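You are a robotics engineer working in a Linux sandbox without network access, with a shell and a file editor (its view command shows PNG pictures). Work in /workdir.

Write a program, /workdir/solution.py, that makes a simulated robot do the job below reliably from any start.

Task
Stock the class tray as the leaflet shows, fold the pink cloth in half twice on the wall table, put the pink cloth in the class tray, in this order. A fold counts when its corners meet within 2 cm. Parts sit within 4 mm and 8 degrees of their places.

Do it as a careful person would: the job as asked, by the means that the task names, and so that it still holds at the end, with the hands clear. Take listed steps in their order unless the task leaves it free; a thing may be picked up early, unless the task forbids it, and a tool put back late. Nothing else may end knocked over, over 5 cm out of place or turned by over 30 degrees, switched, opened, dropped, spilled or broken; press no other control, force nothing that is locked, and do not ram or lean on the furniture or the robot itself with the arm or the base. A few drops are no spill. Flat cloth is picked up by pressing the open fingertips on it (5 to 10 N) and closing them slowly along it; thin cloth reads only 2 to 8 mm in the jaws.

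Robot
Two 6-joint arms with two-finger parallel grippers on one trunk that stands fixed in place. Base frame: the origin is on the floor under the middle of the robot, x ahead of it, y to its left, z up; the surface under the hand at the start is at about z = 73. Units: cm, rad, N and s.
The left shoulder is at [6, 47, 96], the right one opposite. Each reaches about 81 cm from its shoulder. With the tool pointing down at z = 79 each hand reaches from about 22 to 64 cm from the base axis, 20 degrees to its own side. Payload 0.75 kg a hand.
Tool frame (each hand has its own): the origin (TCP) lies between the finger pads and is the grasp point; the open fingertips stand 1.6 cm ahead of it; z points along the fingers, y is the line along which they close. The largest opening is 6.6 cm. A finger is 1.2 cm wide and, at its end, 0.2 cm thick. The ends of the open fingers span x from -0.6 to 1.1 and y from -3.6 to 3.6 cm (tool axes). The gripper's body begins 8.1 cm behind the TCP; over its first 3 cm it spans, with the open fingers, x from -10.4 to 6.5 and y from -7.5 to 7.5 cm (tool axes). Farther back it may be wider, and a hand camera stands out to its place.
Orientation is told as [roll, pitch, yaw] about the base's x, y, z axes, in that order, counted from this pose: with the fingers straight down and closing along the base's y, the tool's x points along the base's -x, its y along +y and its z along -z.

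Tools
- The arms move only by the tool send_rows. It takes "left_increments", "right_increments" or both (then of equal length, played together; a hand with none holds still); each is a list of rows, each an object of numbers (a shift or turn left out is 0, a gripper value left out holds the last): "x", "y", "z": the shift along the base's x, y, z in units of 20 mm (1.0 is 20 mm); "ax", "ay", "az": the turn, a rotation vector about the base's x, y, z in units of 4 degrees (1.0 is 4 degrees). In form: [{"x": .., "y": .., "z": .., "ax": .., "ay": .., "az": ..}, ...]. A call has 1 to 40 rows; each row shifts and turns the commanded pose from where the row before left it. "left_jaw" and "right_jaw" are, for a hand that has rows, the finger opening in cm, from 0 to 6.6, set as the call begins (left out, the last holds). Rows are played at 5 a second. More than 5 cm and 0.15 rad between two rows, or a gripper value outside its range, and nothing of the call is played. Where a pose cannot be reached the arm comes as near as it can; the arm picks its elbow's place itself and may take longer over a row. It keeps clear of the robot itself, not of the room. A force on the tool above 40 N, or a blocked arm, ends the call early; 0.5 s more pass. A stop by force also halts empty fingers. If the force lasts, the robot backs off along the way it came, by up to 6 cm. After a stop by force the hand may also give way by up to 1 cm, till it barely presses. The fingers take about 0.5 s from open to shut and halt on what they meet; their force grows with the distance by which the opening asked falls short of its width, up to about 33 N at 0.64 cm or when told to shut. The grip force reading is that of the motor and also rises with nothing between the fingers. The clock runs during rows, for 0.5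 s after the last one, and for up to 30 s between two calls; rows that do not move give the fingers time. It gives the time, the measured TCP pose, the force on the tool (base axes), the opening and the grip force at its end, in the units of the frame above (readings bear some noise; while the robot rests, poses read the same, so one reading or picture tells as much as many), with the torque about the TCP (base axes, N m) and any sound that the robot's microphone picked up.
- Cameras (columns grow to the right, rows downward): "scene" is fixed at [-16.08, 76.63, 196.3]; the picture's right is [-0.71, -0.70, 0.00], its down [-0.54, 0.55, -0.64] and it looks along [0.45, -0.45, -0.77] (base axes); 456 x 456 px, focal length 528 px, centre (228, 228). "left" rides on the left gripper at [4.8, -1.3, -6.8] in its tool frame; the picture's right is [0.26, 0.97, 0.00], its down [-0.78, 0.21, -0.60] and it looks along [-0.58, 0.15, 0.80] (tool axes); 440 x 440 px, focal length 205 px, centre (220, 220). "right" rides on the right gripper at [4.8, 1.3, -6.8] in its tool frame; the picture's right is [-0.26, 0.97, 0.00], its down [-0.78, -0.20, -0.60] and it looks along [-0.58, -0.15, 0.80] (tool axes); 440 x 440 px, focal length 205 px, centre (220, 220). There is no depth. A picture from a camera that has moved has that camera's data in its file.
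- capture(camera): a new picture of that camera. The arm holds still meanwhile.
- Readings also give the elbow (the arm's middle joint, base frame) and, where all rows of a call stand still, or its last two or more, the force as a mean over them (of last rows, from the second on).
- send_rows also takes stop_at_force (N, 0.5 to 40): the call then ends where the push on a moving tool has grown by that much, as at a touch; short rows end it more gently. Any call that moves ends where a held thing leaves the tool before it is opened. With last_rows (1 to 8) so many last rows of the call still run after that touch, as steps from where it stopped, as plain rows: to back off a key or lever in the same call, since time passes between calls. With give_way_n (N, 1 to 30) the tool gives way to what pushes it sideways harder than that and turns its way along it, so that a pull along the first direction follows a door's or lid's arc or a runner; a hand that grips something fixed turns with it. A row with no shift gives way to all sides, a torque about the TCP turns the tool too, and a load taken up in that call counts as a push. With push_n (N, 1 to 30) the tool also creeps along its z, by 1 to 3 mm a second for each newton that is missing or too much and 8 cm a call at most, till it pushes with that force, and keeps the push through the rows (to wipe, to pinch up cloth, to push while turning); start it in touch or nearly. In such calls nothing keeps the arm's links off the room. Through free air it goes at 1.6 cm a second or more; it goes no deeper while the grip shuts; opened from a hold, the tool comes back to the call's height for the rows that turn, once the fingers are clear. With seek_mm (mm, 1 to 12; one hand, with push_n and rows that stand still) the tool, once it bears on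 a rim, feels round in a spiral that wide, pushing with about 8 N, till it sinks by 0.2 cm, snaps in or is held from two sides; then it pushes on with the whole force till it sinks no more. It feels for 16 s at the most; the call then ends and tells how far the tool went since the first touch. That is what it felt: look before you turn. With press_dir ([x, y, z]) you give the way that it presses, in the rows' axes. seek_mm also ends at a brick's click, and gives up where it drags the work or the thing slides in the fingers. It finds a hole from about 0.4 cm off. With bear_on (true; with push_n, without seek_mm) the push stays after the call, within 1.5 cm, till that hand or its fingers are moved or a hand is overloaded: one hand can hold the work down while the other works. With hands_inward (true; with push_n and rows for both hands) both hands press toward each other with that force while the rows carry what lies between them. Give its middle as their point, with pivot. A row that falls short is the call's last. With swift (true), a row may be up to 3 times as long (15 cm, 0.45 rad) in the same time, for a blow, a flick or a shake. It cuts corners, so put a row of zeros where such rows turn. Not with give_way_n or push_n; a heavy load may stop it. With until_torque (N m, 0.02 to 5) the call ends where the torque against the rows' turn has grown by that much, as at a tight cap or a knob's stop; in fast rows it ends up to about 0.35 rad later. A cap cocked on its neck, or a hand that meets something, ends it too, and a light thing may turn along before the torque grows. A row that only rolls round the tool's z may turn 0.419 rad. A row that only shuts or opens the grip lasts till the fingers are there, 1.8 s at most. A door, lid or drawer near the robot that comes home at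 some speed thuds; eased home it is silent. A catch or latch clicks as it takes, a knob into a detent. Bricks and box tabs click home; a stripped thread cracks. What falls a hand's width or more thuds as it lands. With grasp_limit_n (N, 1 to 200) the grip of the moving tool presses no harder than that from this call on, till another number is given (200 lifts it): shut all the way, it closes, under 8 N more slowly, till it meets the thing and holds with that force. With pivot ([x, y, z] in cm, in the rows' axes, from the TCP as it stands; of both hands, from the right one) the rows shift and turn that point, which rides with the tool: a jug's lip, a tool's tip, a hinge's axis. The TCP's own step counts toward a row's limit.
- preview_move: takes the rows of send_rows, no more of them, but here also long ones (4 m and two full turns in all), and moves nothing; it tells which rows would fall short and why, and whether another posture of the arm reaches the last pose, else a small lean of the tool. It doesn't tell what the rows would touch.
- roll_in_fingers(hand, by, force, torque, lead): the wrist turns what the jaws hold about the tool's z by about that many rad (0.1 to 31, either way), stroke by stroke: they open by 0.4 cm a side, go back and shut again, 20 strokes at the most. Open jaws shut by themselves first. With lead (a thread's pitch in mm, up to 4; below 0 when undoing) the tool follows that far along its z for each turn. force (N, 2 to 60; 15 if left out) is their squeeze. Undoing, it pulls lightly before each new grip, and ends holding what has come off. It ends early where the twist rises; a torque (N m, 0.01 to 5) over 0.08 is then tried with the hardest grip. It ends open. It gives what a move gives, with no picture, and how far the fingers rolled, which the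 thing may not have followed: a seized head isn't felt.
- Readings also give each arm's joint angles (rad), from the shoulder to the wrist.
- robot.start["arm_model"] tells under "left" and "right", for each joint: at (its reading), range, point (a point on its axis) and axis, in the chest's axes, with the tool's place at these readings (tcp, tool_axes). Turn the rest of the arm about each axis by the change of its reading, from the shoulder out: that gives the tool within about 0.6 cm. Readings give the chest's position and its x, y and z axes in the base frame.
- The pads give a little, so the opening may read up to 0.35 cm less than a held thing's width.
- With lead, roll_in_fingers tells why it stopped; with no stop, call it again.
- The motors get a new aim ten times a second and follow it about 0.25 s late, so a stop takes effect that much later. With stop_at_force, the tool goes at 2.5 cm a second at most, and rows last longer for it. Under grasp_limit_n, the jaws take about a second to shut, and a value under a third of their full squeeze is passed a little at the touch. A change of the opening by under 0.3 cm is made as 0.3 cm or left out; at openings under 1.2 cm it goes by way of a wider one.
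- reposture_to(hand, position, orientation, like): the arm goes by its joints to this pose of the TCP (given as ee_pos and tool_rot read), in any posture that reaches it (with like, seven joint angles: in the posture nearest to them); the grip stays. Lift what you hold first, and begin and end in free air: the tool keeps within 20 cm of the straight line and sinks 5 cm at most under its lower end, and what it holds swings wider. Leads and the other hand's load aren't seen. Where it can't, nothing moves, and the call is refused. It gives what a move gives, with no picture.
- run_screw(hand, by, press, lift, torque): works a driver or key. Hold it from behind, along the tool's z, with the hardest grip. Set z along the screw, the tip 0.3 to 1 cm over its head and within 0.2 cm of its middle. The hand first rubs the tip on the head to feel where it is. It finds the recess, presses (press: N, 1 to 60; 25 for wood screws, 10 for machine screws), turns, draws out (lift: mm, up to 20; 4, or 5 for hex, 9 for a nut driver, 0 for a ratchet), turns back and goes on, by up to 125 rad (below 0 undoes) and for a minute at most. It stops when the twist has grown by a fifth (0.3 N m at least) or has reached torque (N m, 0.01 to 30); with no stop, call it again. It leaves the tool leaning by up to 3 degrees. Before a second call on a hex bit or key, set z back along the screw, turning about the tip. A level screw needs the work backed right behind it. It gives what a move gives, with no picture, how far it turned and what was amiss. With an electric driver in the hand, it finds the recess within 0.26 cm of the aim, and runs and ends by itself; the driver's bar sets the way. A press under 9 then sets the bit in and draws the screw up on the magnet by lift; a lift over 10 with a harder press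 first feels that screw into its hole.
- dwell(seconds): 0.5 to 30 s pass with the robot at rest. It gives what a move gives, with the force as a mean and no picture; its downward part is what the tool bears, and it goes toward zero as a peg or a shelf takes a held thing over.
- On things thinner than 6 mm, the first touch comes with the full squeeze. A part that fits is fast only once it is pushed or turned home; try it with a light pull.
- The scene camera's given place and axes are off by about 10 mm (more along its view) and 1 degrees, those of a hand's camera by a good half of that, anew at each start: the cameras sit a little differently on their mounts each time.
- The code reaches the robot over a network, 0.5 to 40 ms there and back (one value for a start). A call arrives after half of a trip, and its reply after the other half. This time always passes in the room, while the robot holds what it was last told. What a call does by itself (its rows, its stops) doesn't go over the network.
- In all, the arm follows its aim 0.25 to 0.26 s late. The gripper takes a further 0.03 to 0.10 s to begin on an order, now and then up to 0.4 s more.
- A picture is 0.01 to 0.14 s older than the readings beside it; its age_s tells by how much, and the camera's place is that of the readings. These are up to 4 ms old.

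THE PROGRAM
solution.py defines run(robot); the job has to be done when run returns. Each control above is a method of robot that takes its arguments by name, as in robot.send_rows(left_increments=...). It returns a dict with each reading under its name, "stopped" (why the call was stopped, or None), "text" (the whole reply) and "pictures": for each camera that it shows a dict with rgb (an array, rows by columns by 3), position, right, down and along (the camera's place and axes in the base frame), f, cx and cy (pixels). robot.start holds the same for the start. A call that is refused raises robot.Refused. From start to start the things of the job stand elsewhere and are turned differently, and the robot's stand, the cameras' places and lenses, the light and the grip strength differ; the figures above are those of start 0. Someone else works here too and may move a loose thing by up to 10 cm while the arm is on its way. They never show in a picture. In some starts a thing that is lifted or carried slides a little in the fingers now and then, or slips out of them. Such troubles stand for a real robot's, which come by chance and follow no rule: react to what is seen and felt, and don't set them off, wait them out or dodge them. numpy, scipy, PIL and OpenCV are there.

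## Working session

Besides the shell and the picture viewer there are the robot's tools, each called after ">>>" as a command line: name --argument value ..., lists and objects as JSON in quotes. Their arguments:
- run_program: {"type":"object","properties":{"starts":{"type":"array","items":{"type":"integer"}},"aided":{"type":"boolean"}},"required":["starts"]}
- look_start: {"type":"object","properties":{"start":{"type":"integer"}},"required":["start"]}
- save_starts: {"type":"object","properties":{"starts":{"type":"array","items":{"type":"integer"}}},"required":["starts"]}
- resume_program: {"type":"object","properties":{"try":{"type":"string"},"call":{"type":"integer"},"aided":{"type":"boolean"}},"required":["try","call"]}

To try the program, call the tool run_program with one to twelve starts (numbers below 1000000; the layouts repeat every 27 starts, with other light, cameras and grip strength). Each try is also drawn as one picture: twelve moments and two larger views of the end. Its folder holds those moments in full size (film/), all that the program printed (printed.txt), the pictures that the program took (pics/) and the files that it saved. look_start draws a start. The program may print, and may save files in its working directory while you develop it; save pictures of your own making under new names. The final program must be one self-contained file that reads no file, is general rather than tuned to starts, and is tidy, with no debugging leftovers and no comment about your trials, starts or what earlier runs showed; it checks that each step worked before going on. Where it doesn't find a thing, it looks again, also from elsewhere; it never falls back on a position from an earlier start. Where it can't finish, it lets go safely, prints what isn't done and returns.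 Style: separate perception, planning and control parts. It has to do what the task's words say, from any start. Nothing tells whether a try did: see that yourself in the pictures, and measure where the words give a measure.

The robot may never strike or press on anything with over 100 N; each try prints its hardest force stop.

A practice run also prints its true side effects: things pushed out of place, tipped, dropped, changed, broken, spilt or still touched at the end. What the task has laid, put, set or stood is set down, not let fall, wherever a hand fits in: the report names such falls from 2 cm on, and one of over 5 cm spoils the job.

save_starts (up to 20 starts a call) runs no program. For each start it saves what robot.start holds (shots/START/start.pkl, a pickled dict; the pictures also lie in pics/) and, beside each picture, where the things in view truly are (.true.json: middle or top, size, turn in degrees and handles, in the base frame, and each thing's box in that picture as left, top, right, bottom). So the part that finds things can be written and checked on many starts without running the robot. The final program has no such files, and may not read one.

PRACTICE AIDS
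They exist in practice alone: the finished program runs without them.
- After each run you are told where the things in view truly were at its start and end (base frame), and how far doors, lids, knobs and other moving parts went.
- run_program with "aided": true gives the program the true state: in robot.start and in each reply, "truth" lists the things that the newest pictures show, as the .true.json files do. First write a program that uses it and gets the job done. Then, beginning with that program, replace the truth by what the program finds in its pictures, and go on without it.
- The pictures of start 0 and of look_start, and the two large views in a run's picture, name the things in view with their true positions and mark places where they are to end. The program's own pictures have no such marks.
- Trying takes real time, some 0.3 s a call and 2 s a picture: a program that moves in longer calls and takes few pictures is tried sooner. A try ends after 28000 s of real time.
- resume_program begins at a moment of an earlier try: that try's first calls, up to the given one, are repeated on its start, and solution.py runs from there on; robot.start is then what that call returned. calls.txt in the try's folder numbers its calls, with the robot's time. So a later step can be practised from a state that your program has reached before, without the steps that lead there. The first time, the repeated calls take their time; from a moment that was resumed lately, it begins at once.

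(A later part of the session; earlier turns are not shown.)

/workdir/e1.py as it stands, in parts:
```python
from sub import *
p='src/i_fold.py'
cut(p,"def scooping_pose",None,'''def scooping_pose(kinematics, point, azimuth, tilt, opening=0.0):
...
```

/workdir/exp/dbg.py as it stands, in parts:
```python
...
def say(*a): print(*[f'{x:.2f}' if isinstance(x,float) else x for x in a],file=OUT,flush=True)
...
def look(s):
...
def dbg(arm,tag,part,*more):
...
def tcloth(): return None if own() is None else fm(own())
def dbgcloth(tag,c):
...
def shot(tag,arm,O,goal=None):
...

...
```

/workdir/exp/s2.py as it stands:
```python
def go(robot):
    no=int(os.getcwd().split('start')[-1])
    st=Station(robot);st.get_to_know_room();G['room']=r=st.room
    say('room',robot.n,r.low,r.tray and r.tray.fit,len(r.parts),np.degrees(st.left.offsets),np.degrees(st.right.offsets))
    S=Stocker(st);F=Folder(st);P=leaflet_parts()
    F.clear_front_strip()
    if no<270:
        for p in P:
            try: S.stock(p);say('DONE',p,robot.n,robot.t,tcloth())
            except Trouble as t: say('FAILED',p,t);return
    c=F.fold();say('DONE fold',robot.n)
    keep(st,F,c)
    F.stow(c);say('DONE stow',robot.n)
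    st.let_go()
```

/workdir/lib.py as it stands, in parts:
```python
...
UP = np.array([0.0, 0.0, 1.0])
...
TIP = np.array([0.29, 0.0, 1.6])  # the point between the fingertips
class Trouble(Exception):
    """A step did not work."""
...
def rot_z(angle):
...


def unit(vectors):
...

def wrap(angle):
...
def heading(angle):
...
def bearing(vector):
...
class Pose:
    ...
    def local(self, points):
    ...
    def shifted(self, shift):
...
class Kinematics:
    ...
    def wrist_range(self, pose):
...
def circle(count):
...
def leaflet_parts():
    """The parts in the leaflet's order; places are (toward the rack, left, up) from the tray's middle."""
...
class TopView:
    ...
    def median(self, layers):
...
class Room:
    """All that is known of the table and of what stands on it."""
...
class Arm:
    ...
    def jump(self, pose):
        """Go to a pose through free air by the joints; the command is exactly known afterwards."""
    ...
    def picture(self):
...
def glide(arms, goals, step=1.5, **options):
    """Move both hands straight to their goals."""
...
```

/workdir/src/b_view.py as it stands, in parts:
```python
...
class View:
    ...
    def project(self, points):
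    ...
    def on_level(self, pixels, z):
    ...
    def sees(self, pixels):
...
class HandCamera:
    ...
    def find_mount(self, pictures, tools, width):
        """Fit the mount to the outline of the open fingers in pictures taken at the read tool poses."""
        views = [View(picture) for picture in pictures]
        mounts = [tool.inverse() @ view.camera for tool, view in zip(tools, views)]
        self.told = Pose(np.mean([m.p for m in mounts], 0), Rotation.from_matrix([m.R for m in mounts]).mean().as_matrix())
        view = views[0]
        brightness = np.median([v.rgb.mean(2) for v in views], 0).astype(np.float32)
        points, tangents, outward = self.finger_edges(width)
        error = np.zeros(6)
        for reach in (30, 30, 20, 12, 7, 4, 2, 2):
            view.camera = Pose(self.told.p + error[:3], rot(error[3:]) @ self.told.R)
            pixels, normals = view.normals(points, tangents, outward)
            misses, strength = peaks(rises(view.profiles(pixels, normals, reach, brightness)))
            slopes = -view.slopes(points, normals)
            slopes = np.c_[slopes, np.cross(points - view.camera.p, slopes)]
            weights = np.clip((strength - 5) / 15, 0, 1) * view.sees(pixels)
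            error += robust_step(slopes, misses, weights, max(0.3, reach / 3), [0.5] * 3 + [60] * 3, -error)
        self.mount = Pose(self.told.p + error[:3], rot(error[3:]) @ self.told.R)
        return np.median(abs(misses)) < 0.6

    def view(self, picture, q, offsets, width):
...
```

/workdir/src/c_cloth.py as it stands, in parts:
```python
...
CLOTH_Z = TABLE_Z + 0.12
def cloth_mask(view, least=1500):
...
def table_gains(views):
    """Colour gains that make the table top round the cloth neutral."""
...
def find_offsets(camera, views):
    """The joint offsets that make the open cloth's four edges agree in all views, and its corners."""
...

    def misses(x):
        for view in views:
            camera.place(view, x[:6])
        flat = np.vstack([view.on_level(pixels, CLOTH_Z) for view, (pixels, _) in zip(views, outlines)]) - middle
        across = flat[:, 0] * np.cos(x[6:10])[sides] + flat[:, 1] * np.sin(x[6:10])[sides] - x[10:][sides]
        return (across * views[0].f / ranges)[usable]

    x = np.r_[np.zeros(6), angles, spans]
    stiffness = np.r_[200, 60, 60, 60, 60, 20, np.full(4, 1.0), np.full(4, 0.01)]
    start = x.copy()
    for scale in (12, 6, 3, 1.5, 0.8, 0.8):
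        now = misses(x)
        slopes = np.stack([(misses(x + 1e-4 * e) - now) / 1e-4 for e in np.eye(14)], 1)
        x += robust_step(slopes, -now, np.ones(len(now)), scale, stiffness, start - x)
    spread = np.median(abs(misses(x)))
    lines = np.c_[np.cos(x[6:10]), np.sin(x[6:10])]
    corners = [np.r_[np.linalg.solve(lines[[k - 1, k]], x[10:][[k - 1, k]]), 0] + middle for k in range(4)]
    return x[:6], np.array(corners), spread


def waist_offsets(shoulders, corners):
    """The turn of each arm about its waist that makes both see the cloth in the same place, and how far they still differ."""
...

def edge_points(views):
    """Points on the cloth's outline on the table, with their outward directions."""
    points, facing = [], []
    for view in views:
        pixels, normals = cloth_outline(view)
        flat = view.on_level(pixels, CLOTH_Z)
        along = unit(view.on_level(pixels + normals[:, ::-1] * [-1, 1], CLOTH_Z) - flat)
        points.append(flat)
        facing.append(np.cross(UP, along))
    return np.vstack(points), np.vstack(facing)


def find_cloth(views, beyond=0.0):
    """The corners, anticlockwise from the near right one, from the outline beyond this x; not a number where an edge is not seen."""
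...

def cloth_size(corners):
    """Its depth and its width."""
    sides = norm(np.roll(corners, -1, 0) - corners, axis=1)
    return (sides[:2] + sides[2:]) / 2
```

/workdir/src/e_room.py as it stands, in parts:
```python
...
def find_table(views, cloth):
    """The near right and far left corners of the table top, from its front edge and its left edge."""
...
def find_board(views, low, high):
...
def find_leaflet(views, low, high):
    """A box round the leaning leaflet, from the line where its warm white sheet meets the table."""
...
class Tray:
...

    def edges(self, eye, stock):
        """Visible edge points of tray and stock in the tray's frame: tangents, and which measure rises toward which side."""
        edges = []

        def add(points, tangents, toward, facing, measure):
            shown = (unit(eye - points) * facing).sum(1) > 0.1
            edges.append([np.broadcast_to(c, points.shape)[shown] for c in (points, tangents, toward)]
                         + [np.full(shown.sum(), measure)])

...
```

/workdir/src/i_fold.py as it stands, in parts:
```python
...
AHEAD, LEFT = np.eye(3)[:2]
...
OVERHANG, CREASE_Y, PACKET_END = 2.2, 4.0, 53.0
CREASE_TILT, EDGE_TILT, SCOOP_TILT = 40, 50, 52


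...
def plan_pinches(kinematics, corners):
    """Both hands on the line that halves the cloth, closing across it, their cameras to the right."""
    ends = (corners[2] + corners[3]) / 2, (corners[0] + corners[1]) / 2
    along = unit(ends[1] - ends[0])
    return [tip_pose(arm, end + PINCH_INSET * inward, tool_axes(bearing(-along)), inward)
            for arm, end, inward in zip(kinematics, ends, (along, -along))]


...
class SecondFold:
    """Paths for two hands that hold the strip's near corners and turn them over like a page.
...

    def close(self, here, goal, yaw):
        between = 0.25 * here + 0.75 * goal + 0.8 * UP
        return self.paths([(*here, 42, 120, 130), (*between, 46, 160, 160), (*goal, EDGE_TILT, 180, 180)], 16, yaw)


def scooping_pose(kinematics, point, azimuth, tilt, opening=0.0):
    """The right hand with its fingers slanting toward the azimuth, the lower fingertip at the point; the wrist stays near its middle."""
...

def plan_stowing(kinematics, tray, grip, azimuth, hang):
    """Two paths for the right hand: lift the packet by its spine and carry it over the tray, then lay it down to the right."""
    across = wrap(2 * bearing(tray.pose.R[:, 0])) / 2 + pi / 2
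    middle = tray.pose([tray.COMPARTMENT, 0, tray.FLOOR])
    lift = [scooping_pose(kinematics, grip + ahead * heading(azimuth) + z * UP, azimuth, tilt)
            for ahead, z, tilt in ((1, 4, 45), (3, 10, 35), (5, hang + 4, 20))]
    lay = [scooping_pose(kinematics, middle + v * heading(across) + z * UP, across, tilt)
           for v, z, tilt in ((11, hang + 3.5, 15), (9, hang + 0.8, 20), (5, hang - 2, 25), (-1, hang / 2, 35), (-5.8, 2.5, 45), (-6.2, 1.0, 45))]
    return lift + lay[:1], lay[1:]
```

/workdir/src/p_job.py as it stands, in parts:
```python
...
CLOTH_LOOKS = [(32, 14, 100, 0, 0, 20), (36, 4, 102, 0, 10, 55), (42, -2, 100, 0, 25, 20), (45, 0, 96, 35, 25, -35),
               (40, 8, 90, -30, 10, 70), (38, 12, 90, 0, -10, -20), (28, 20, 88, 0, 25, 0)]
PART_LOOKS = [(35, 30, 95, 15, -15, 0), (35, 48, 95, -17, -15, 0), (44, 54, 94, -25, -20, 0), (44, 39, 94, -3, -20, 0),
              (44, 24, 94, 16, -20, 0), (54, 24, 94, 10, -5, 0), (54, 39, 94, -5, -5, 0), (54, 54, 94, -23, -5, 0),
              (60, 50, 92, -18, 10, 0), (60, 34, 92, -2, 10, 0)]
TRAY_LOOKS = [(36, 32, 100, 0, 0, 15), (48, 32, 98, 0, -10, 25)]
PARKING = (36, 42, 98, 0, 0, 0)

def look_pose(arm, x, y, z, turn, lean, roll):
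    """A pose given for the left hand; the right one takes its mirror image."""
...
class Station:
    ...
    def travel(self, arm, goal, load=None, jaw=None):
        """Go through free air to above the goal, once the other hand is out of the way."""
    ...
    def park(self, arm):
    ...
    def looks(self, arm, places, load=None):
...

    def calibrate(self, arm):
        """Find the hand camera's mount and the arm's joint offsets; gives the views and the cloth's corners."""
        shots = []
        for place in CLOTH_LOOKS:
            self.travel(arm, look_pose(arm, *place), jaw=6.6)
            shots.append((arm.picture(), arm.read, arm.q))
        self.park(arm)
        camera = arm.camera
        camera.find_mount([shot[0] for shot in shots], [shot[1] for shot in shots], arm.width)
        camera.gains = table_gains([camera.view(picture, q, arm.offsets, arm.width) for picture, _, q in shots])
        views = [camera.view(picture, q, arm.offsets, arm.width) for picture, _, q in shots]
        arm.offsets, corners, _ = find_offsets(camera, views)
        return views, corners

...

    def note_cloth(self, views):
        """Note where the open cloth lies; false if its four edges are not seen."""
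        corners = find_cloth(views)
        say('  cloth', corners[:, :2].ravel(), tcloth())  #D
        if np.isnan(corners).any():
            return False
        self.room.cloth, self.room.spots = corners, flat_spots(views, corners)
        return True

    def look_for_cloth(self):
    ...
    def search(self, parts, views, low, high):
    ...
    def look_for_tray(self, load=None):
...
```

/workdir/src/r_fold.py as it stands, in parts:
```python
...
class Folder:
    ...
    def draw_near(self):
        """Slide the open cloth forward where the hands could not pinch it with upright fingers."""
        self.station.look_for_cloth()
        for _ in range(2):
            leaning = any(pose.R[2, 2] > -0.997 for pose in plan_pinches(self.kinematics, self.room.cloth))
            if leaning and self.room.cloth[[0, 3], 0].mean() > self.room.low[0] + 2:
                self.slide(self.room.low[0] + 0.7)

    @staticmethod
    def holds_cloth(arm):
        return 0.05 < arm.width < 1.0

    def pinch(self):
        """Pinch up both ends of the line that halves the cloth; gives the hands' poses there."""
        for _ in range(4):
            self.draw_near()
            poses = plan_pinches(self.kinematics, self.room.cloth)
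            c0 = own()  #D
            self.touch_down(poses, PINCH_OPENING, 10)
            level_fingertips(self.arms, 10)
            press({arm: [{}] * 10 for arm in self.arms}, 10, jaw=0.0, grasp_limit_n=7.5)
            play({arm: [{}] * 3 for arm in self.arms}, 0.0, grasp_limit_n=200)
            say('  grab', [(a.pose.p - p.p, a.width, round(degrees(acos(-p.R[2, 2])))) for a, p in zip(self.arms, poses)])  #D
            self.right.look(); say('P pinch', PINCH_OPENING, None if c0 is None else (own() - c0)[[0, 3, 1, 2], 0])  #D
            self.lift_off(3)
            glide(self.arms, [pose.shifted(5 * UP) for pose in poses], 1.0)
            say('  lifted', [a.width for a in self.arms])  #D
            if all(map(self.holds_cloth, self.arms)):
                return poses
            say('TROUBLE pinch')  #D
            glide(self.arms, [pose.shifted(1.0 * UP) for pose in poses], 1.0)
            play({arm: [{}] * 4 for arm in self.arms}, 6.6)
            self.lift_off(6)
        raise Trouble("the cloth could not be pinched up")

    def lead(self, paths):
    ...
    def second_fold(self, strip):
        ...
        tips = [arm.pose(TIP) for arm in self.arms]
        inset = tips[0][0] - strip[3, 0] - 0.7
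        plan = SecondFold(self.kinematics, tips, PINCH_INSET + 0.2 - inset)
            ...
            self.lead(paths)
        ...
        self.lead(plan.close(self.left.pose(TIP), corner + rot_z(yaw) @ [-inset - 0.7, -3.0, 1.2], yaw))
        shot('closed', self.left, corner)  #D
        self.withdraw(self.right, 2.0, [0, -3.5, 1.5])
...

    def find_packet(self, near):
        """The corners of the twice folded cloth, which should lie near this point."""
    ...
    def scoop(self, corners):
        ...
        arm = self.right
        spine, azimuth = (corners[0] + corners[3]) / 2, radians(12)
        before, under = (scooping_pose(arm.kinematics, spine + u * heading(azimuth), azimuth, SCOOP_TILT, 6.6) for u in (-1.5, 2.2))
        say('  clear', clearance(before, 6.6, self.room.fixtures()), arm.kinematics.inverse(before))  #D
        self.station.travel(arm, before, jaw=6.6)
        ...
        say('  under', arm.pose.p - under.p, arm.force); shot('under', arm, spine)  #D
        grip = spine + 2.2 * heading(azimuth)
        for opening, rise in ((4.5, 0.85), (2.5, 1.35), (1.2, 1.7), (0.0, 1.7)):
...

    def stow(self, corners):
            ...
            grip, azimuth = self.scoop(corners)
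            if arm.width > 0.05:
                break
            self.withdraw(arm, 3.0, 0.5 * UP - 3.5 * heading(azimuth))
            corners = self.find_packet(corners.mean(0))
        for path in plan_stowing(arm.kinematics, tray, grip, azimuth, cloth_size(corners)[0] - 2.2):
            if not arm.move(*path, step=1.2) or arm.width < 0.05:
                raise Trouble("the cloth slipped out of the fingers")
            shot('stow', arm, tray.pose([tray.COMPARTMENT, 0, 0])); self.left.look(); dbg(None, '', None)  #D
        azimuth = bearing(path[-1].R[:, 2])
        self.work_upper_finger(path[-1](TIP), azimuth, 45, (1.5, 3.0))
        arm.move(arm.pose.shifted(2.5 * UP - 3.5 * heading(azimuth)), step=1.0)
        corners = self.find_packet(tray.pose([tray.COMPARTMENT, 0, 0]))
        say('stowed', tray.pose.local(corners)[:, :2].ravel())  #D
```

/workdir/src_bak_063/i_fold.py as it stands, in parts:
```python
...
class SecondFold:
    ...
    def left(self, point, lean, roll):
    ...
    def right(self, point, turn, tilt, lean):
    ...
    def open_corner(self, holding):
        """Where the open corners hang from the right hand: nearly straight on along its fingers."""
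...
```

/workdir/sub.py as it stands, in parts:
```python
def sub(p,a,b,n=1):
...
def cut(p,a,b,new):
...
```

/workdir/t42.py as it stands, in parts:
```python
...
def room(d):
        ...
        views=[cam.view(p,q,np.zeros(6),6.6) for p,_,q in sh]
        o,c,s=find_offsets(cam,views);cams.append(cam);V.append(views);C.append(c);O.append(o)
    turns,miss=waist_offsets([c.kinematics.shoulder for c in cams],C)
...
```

View /workdir/v/m.png

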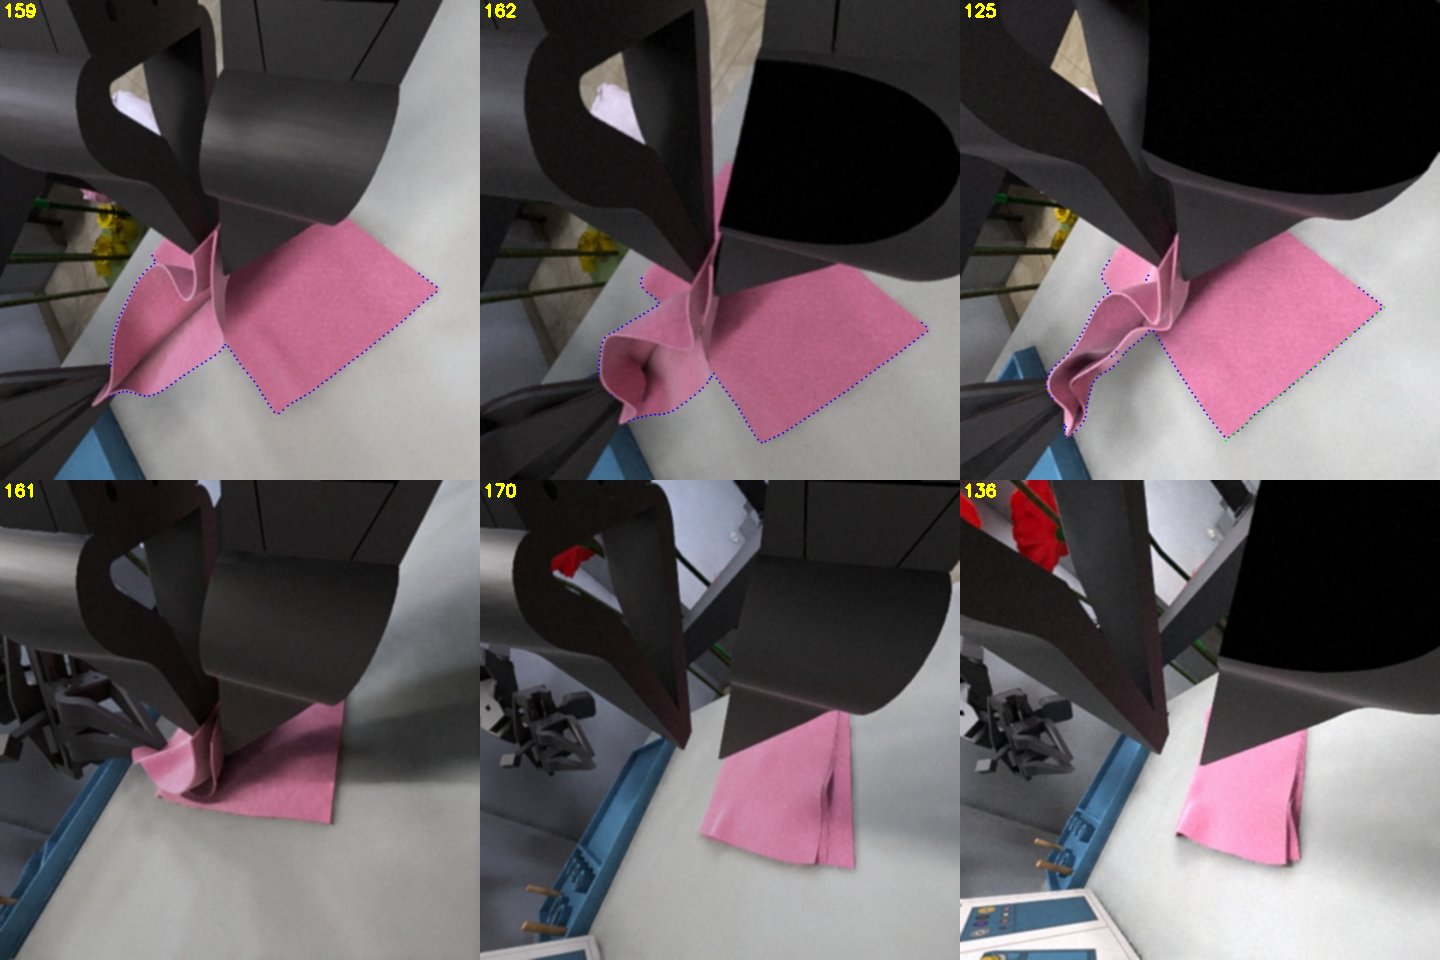

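```bash
cd /workdir && cp -r src src_bak_068 && python - <<'E'
from sub import *
# perception
sub('src/c_cloth.py','''def cloth_size(''','''def open_corner(view, near):
    """The far left corner of cloth that lies flat near a point; not a number if there is none."""
    rows, columns = np.nonzero(cloth_mask(view) & view.free)
    points = view.on_level(np.c_[columns, rows], CLOTH_Z)
    points = points[norm(points - near, axis=1) < 5]
    corner = points[np.argmax(points @ [1, 1, 0])] if len(points) else np.full(3, np.nan)
    return corner if norm(corner - near) < 4 and view.sees(view.project(corner + 0.3 * circle(4))).all() else np.full(3, np.nan)


def cloth_size(''')
# job
cut('src/p_job.py','    def calibrate','    def note_cloth','''    def calibrate(self):
        """Find the hand cameras' mounts and the arms' joint offsets from the sight of the open cloth; gives both hands' views."""
        shots, trouble = {arm: [] for arm in self.arms}, None
        for change in LOOK_CHANGES:
            for arm in self.arms:
                for place in CLOTH_LOOKS:
                    self.travel(arm, look_pose(arm, *np.add(place, change)), jaw=6.6)
                    shots[arm].append((arm.picture(), arm.read, arm.q))
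                self.park(arm)
            try:
                offsets, views = find_all_offsets([arm.camera for arm in self.arms], shots.values(), [arm.width for arm in self.arms])
            except Trouble as cause:
                trouble = cause
                continue
            self.left.offsets, self.right.offsets = offsets
            return views
        raise trouble

    def get_to_know_room(self):
        for arm in self.arms:
            arm.jump(look_pose(arm, *PARKING))
        left_views, right_views = self.calibrate()
        cloth_views, part_views = left_views + right_views, self.looks(self.left, PART_LOOKS) + left_views
        low, high = find_table(part_views + right_views, find_cloth(cloth_views))
        self.room = Room(low, high, find_board(part_views, low, high), find_leaflet(cloth_views + part_views[:7], low, high))
        self.look_for_tray()
        self.note_cloth(cloth_views)
        self.search(leaflet_parts(), part_views, low + [0, 55, 0], high)

''')
sub('src/p_job.py','PARKING = ','LOOK_CHANGES = [(0, 0, 0, 0, 0, 0), (-2, 4, 3, 0, -5, -20), (-1, -2, 2, 0, 5, 20)]\nPARKING = ')
sub('src/c_cloth.py','''def edge_points(''','''def find_all_offsets(cameras, shots, widths):
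    """Each arm's joint offsets and true views, from its shots of the cloth: (picture, read tool pose, joint angles)."""
    offsets, views, corners = [], [], []
    for camera, own, width in zip(cameras, shots, widths):
        pictures, tools, angles = zip(*own)
        camera.find_mount(pictures, tools, width)
        camera.gains = np.ones(3)
        camera.gains = table_gains([camera.view(picture, q, 0, width) for picture, q in zip(pictures, angles)])
        views.append([camera.view(picture, q, 0, width) for picture, q in zip(pictures, angles)])
        for found, result in zip((offsets, corners), find_offsets(camera, views[-1])):
            found.append(result)
    turns, disagreement = waist_offsets([camera.kinematics.shoulder for camera in cameras], corners)
    if not disagreement < 1.2:
        raise Trouble("the two hands' cameras do not agree on where the cloth is")
    for camera, own, turn, own_views in zip(cameras, offsets, turns, views):
        own[0] = turn * camera.kinematics.sign
        for view in own_views:
            camera.place(view, own)
    return offsets, views


def edge_points(''')
sub('src/c_cloth.py','''    spread = np.median(abs(misses(x)))
''','''    misses(x)
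''')
sub('src/c_cloth.py','return x[:6], np.array(corners), spread','return x[:6], np.array(corners)')
sub('src/c_cloth.py','''    misses(x)
    lines''','''    lines''')
sub('src/b_view.py','''        return np.median(abs(misses)) < 0.6
''','')
sub('t42.py','o,c,s=find_offsets','o,c=find_offsets')
# planning
sub('src/i_fold.py','''    ends = (corners[2] + corners[3]) / 2, (corners[0] + corners[1]) / 2
''','''    ends = (corners[2] + corners[3]) / 2 - 0.05 * AHEAD, (corners[0] + corners[1]) / 2 - 0.25 * AHEAD
''')
sub('src/i_fold.py','CREASE_TILT, EDGE_TILT','FLAP = np.array([2.2, 3.1, -1.2])  # where the open corner comes to lie, from the left fingertips that let it go\nCREASE_TILT, EDGE_TILT')
sub('src/i_fold.py','''    def close(self, here, goal, yaw):
        between = 0.25 * here + 0.75 * goal + 0.8 * UP
''','''    def close(self, here, corner, yaw):
        goal = corner - rot_z(yaw) @ FLAP
        between = 0.25 * here + 0.75 * goal + 0.8 * UP
''')
cut('src/i_fold.py','def plan_stowing','\0' if 0 else '','''def plan_scoop(kinematics, corners):
    """The point of the packet's spine to take and the azimuth to come from, as near the middle and as square as the arm's reach allows."""
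    for step in range(8):
        spine = (corners[0] + corners[3]) / 2 + 0.3 * step * unit(corners[0] - corners[3])
        azimuth = radians(12 + 2.5 * step)
        if kinematics.wrist_range(scooping_pose(kinematics, spine + SCOOP_DEPTH * heading(azimuth), azimuth, SCOOP_TILT, 6.6)) < 56.5:
            break
    return spine, azimuth


def plan_stowing(kinematics, tray, grip, azimuth, hang):
    """Two paths for the right hand: lift the packet by its spine and turn it, then trail it over the tray's left rim and lay it down."""
    across = wrap(2 * bearing(tray.pose.R[:, 0])) / 2 + pi / 2
    middle = tray.pose([tray.COMPARTMENT, 0, tray.FLOOR])
    lift = [scooping_pose(kinematics, grip + ahead * heading(azimuth) + z * UP, azimuth, tilt)
            for ahead, z, tilt in ((1, 4, 45), (3, 10, 35), (5, hang + 4, 20))]
    lay = [scooping_pose(kinematics, middle + v * heading(across) + z * UP, across - 0.6 * azimuth, tilt)
           for v, z, tilt in ((19, hang + 3.5, 15), (14, hang - 0.5, 25), (8, 0.62 * hang, 35), (1, 0.4 * hang, 43),
                              (-4, 3.2, 46), (-6.6, 1.7, 46), (-6.9, 1.0, 46))]
    return lift + lay[:1], lay[1:]


''')
sub('src/i_fold.py','SCOOP_TILT = 40, 50, 52','SCOOP_TILT = 40, 50, 52\nSCOOP_DEPTH = 2.2')
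# folder
sub('src/r_fold.py','''    @staticmethod
    def holds_cloth''','''    def aim_pinches(self):
        """Each hand looks from above its own end of the cloth, so that its camera's errors are its own."""
        corners = self.room.cloth.copy()
        for arm, pose, own_end in zip(self.arms, plan_pinches(self.kinematics, corners), ([2, 3], [0, 1])):
            self.station.travel(arm, pose.shifted(15 * UP), jaw=6.6)
            seen = find_cloth([arm.look()])
            dbgcloth('aim', seen - corners)  #D
            if abs(seen - corners)[own_end].max() < 1.5:
                corners[own_end] = seen[own_end]
        return plan_pinches(self.kinematics, corners)

    @staticmethod
    def holds_cloth''')
sub('src/r_fold.py','''            poses = plan_pinches(self.kinematics, self.room.cloth)
            c0''','''            poses = self.aim_pinches()
            c0''')
cut('src/r_fold.py','        inset = tips[0][0]','        shot(\'closed\'','''        plan = SecondFold(self.kinematics, tips, 1.2)
        for paths in plan.lift(strip[2, 0]):
            self.lead(paths)
        view, corner = self.left.look(), np.array([PACKET_END, strip[2, 1] + 2.0, CLOTH_Z])
        seen, end = open_corner(view, corner), find_cloth([view], self.left.pose(TIP)[0] + 2.5)
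        dbgcloth('free end', np.array([seen, end[1], end[2]]))  #D
        corner = corner if np.isnan(seen).any() else seen
        yaw = np.clip(np.nan_to_num(bearing(corner - end[1]) - pi / 2), -0.15, 0.15)
        self.lead(plan.close(self.left.pose(TIP), corner, yaw))
        seen = open_corner(self.left.look(), corner)
        miss = (seen - rot_z(yaw) @ FLAP - self.left.pose(TIP)) * [1, 1, 0]
        dbgcloth('corner', np.array([seen, miss]))  #D
        if 0.3 < norm(miss) < 2.5:
            glide(self.arms, [arm.pose.shifted(miss) for arm in self.arms], 0.4)
''')
cut('src/r_fold.py',"        spine, azimuth = (corners","        say('  clear'",'''        spine, azimuth = plan_scoop(arm.kinematics, corners)
        before, under = (scooping_pose(arm.kinematics, spine + u * heading(azimuth), azimuth, SCOOP_TILT, 6.6) for u in (-1.5, SCOOP_DEPTH))
''')
sub('src/r_fold.py','grip = spine + 2.2 *','grip = spine + SCOOP_DEPTH *')
sub('src/r_fold.py',"say('  clear', clearance","say('  clear', degrees(azimuth), clearance")
sub('src/r_fold.py','''            if arm.width > 0.05:
                break
''','''            if self.holds_cloth(arm):
                break
''')
sub('src/r_fold.py','''            corners = self.find_packet(corners.mean(0))
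''','''            corners = self.find_packet(corners.mean(0))
        else:
            raise Trouble("the folded cloth could not be picked up")
''')
sub('src/r_fold.py','cloth_size(corners)[0] - 2.2','cloth_size(corners)[0] - SCOOP_DEPTH')
sub('src/r_fold.py','or arm.width < 0.05:','or not self.holds_cloth(arm):')
sub('src/r_fold.py',"azimuth, 45, (1.5, 3.0))","azimuth, 46, (1.5, 3.0))")
sub('src/r_fold.py',"; self.left.look(); dbg(None, '', None)  #D","  #D")
sub('src/r_fold.py','''[:, :2].ravel())  #D


''','''[:, :2].ravel(), tcloth())  #D
        if not tray.contains(corners):
            raise Trouble("the cloth does not lie wholly in the tray's big compartment")


''')
sub('src/e_room.py','''    def edges(self, eye, stock):''','''    def contains(self, points):
        """Whether all the points lie over the big compartment."""
        u, v, _ = self.pose.local(points).T
        return u.min() > -self.LENGTH and u.max() < self.DIVIDER[1] and abs(v).max() < self.WIDTH

    def edges(self, eye, stock):''')
E
python build.py exp/dbg.py exp/s2.py; sed -i "s/^P=.*//" /dev/null
```

```text
sed: couldn't edit /dev/null: not a regular file
```

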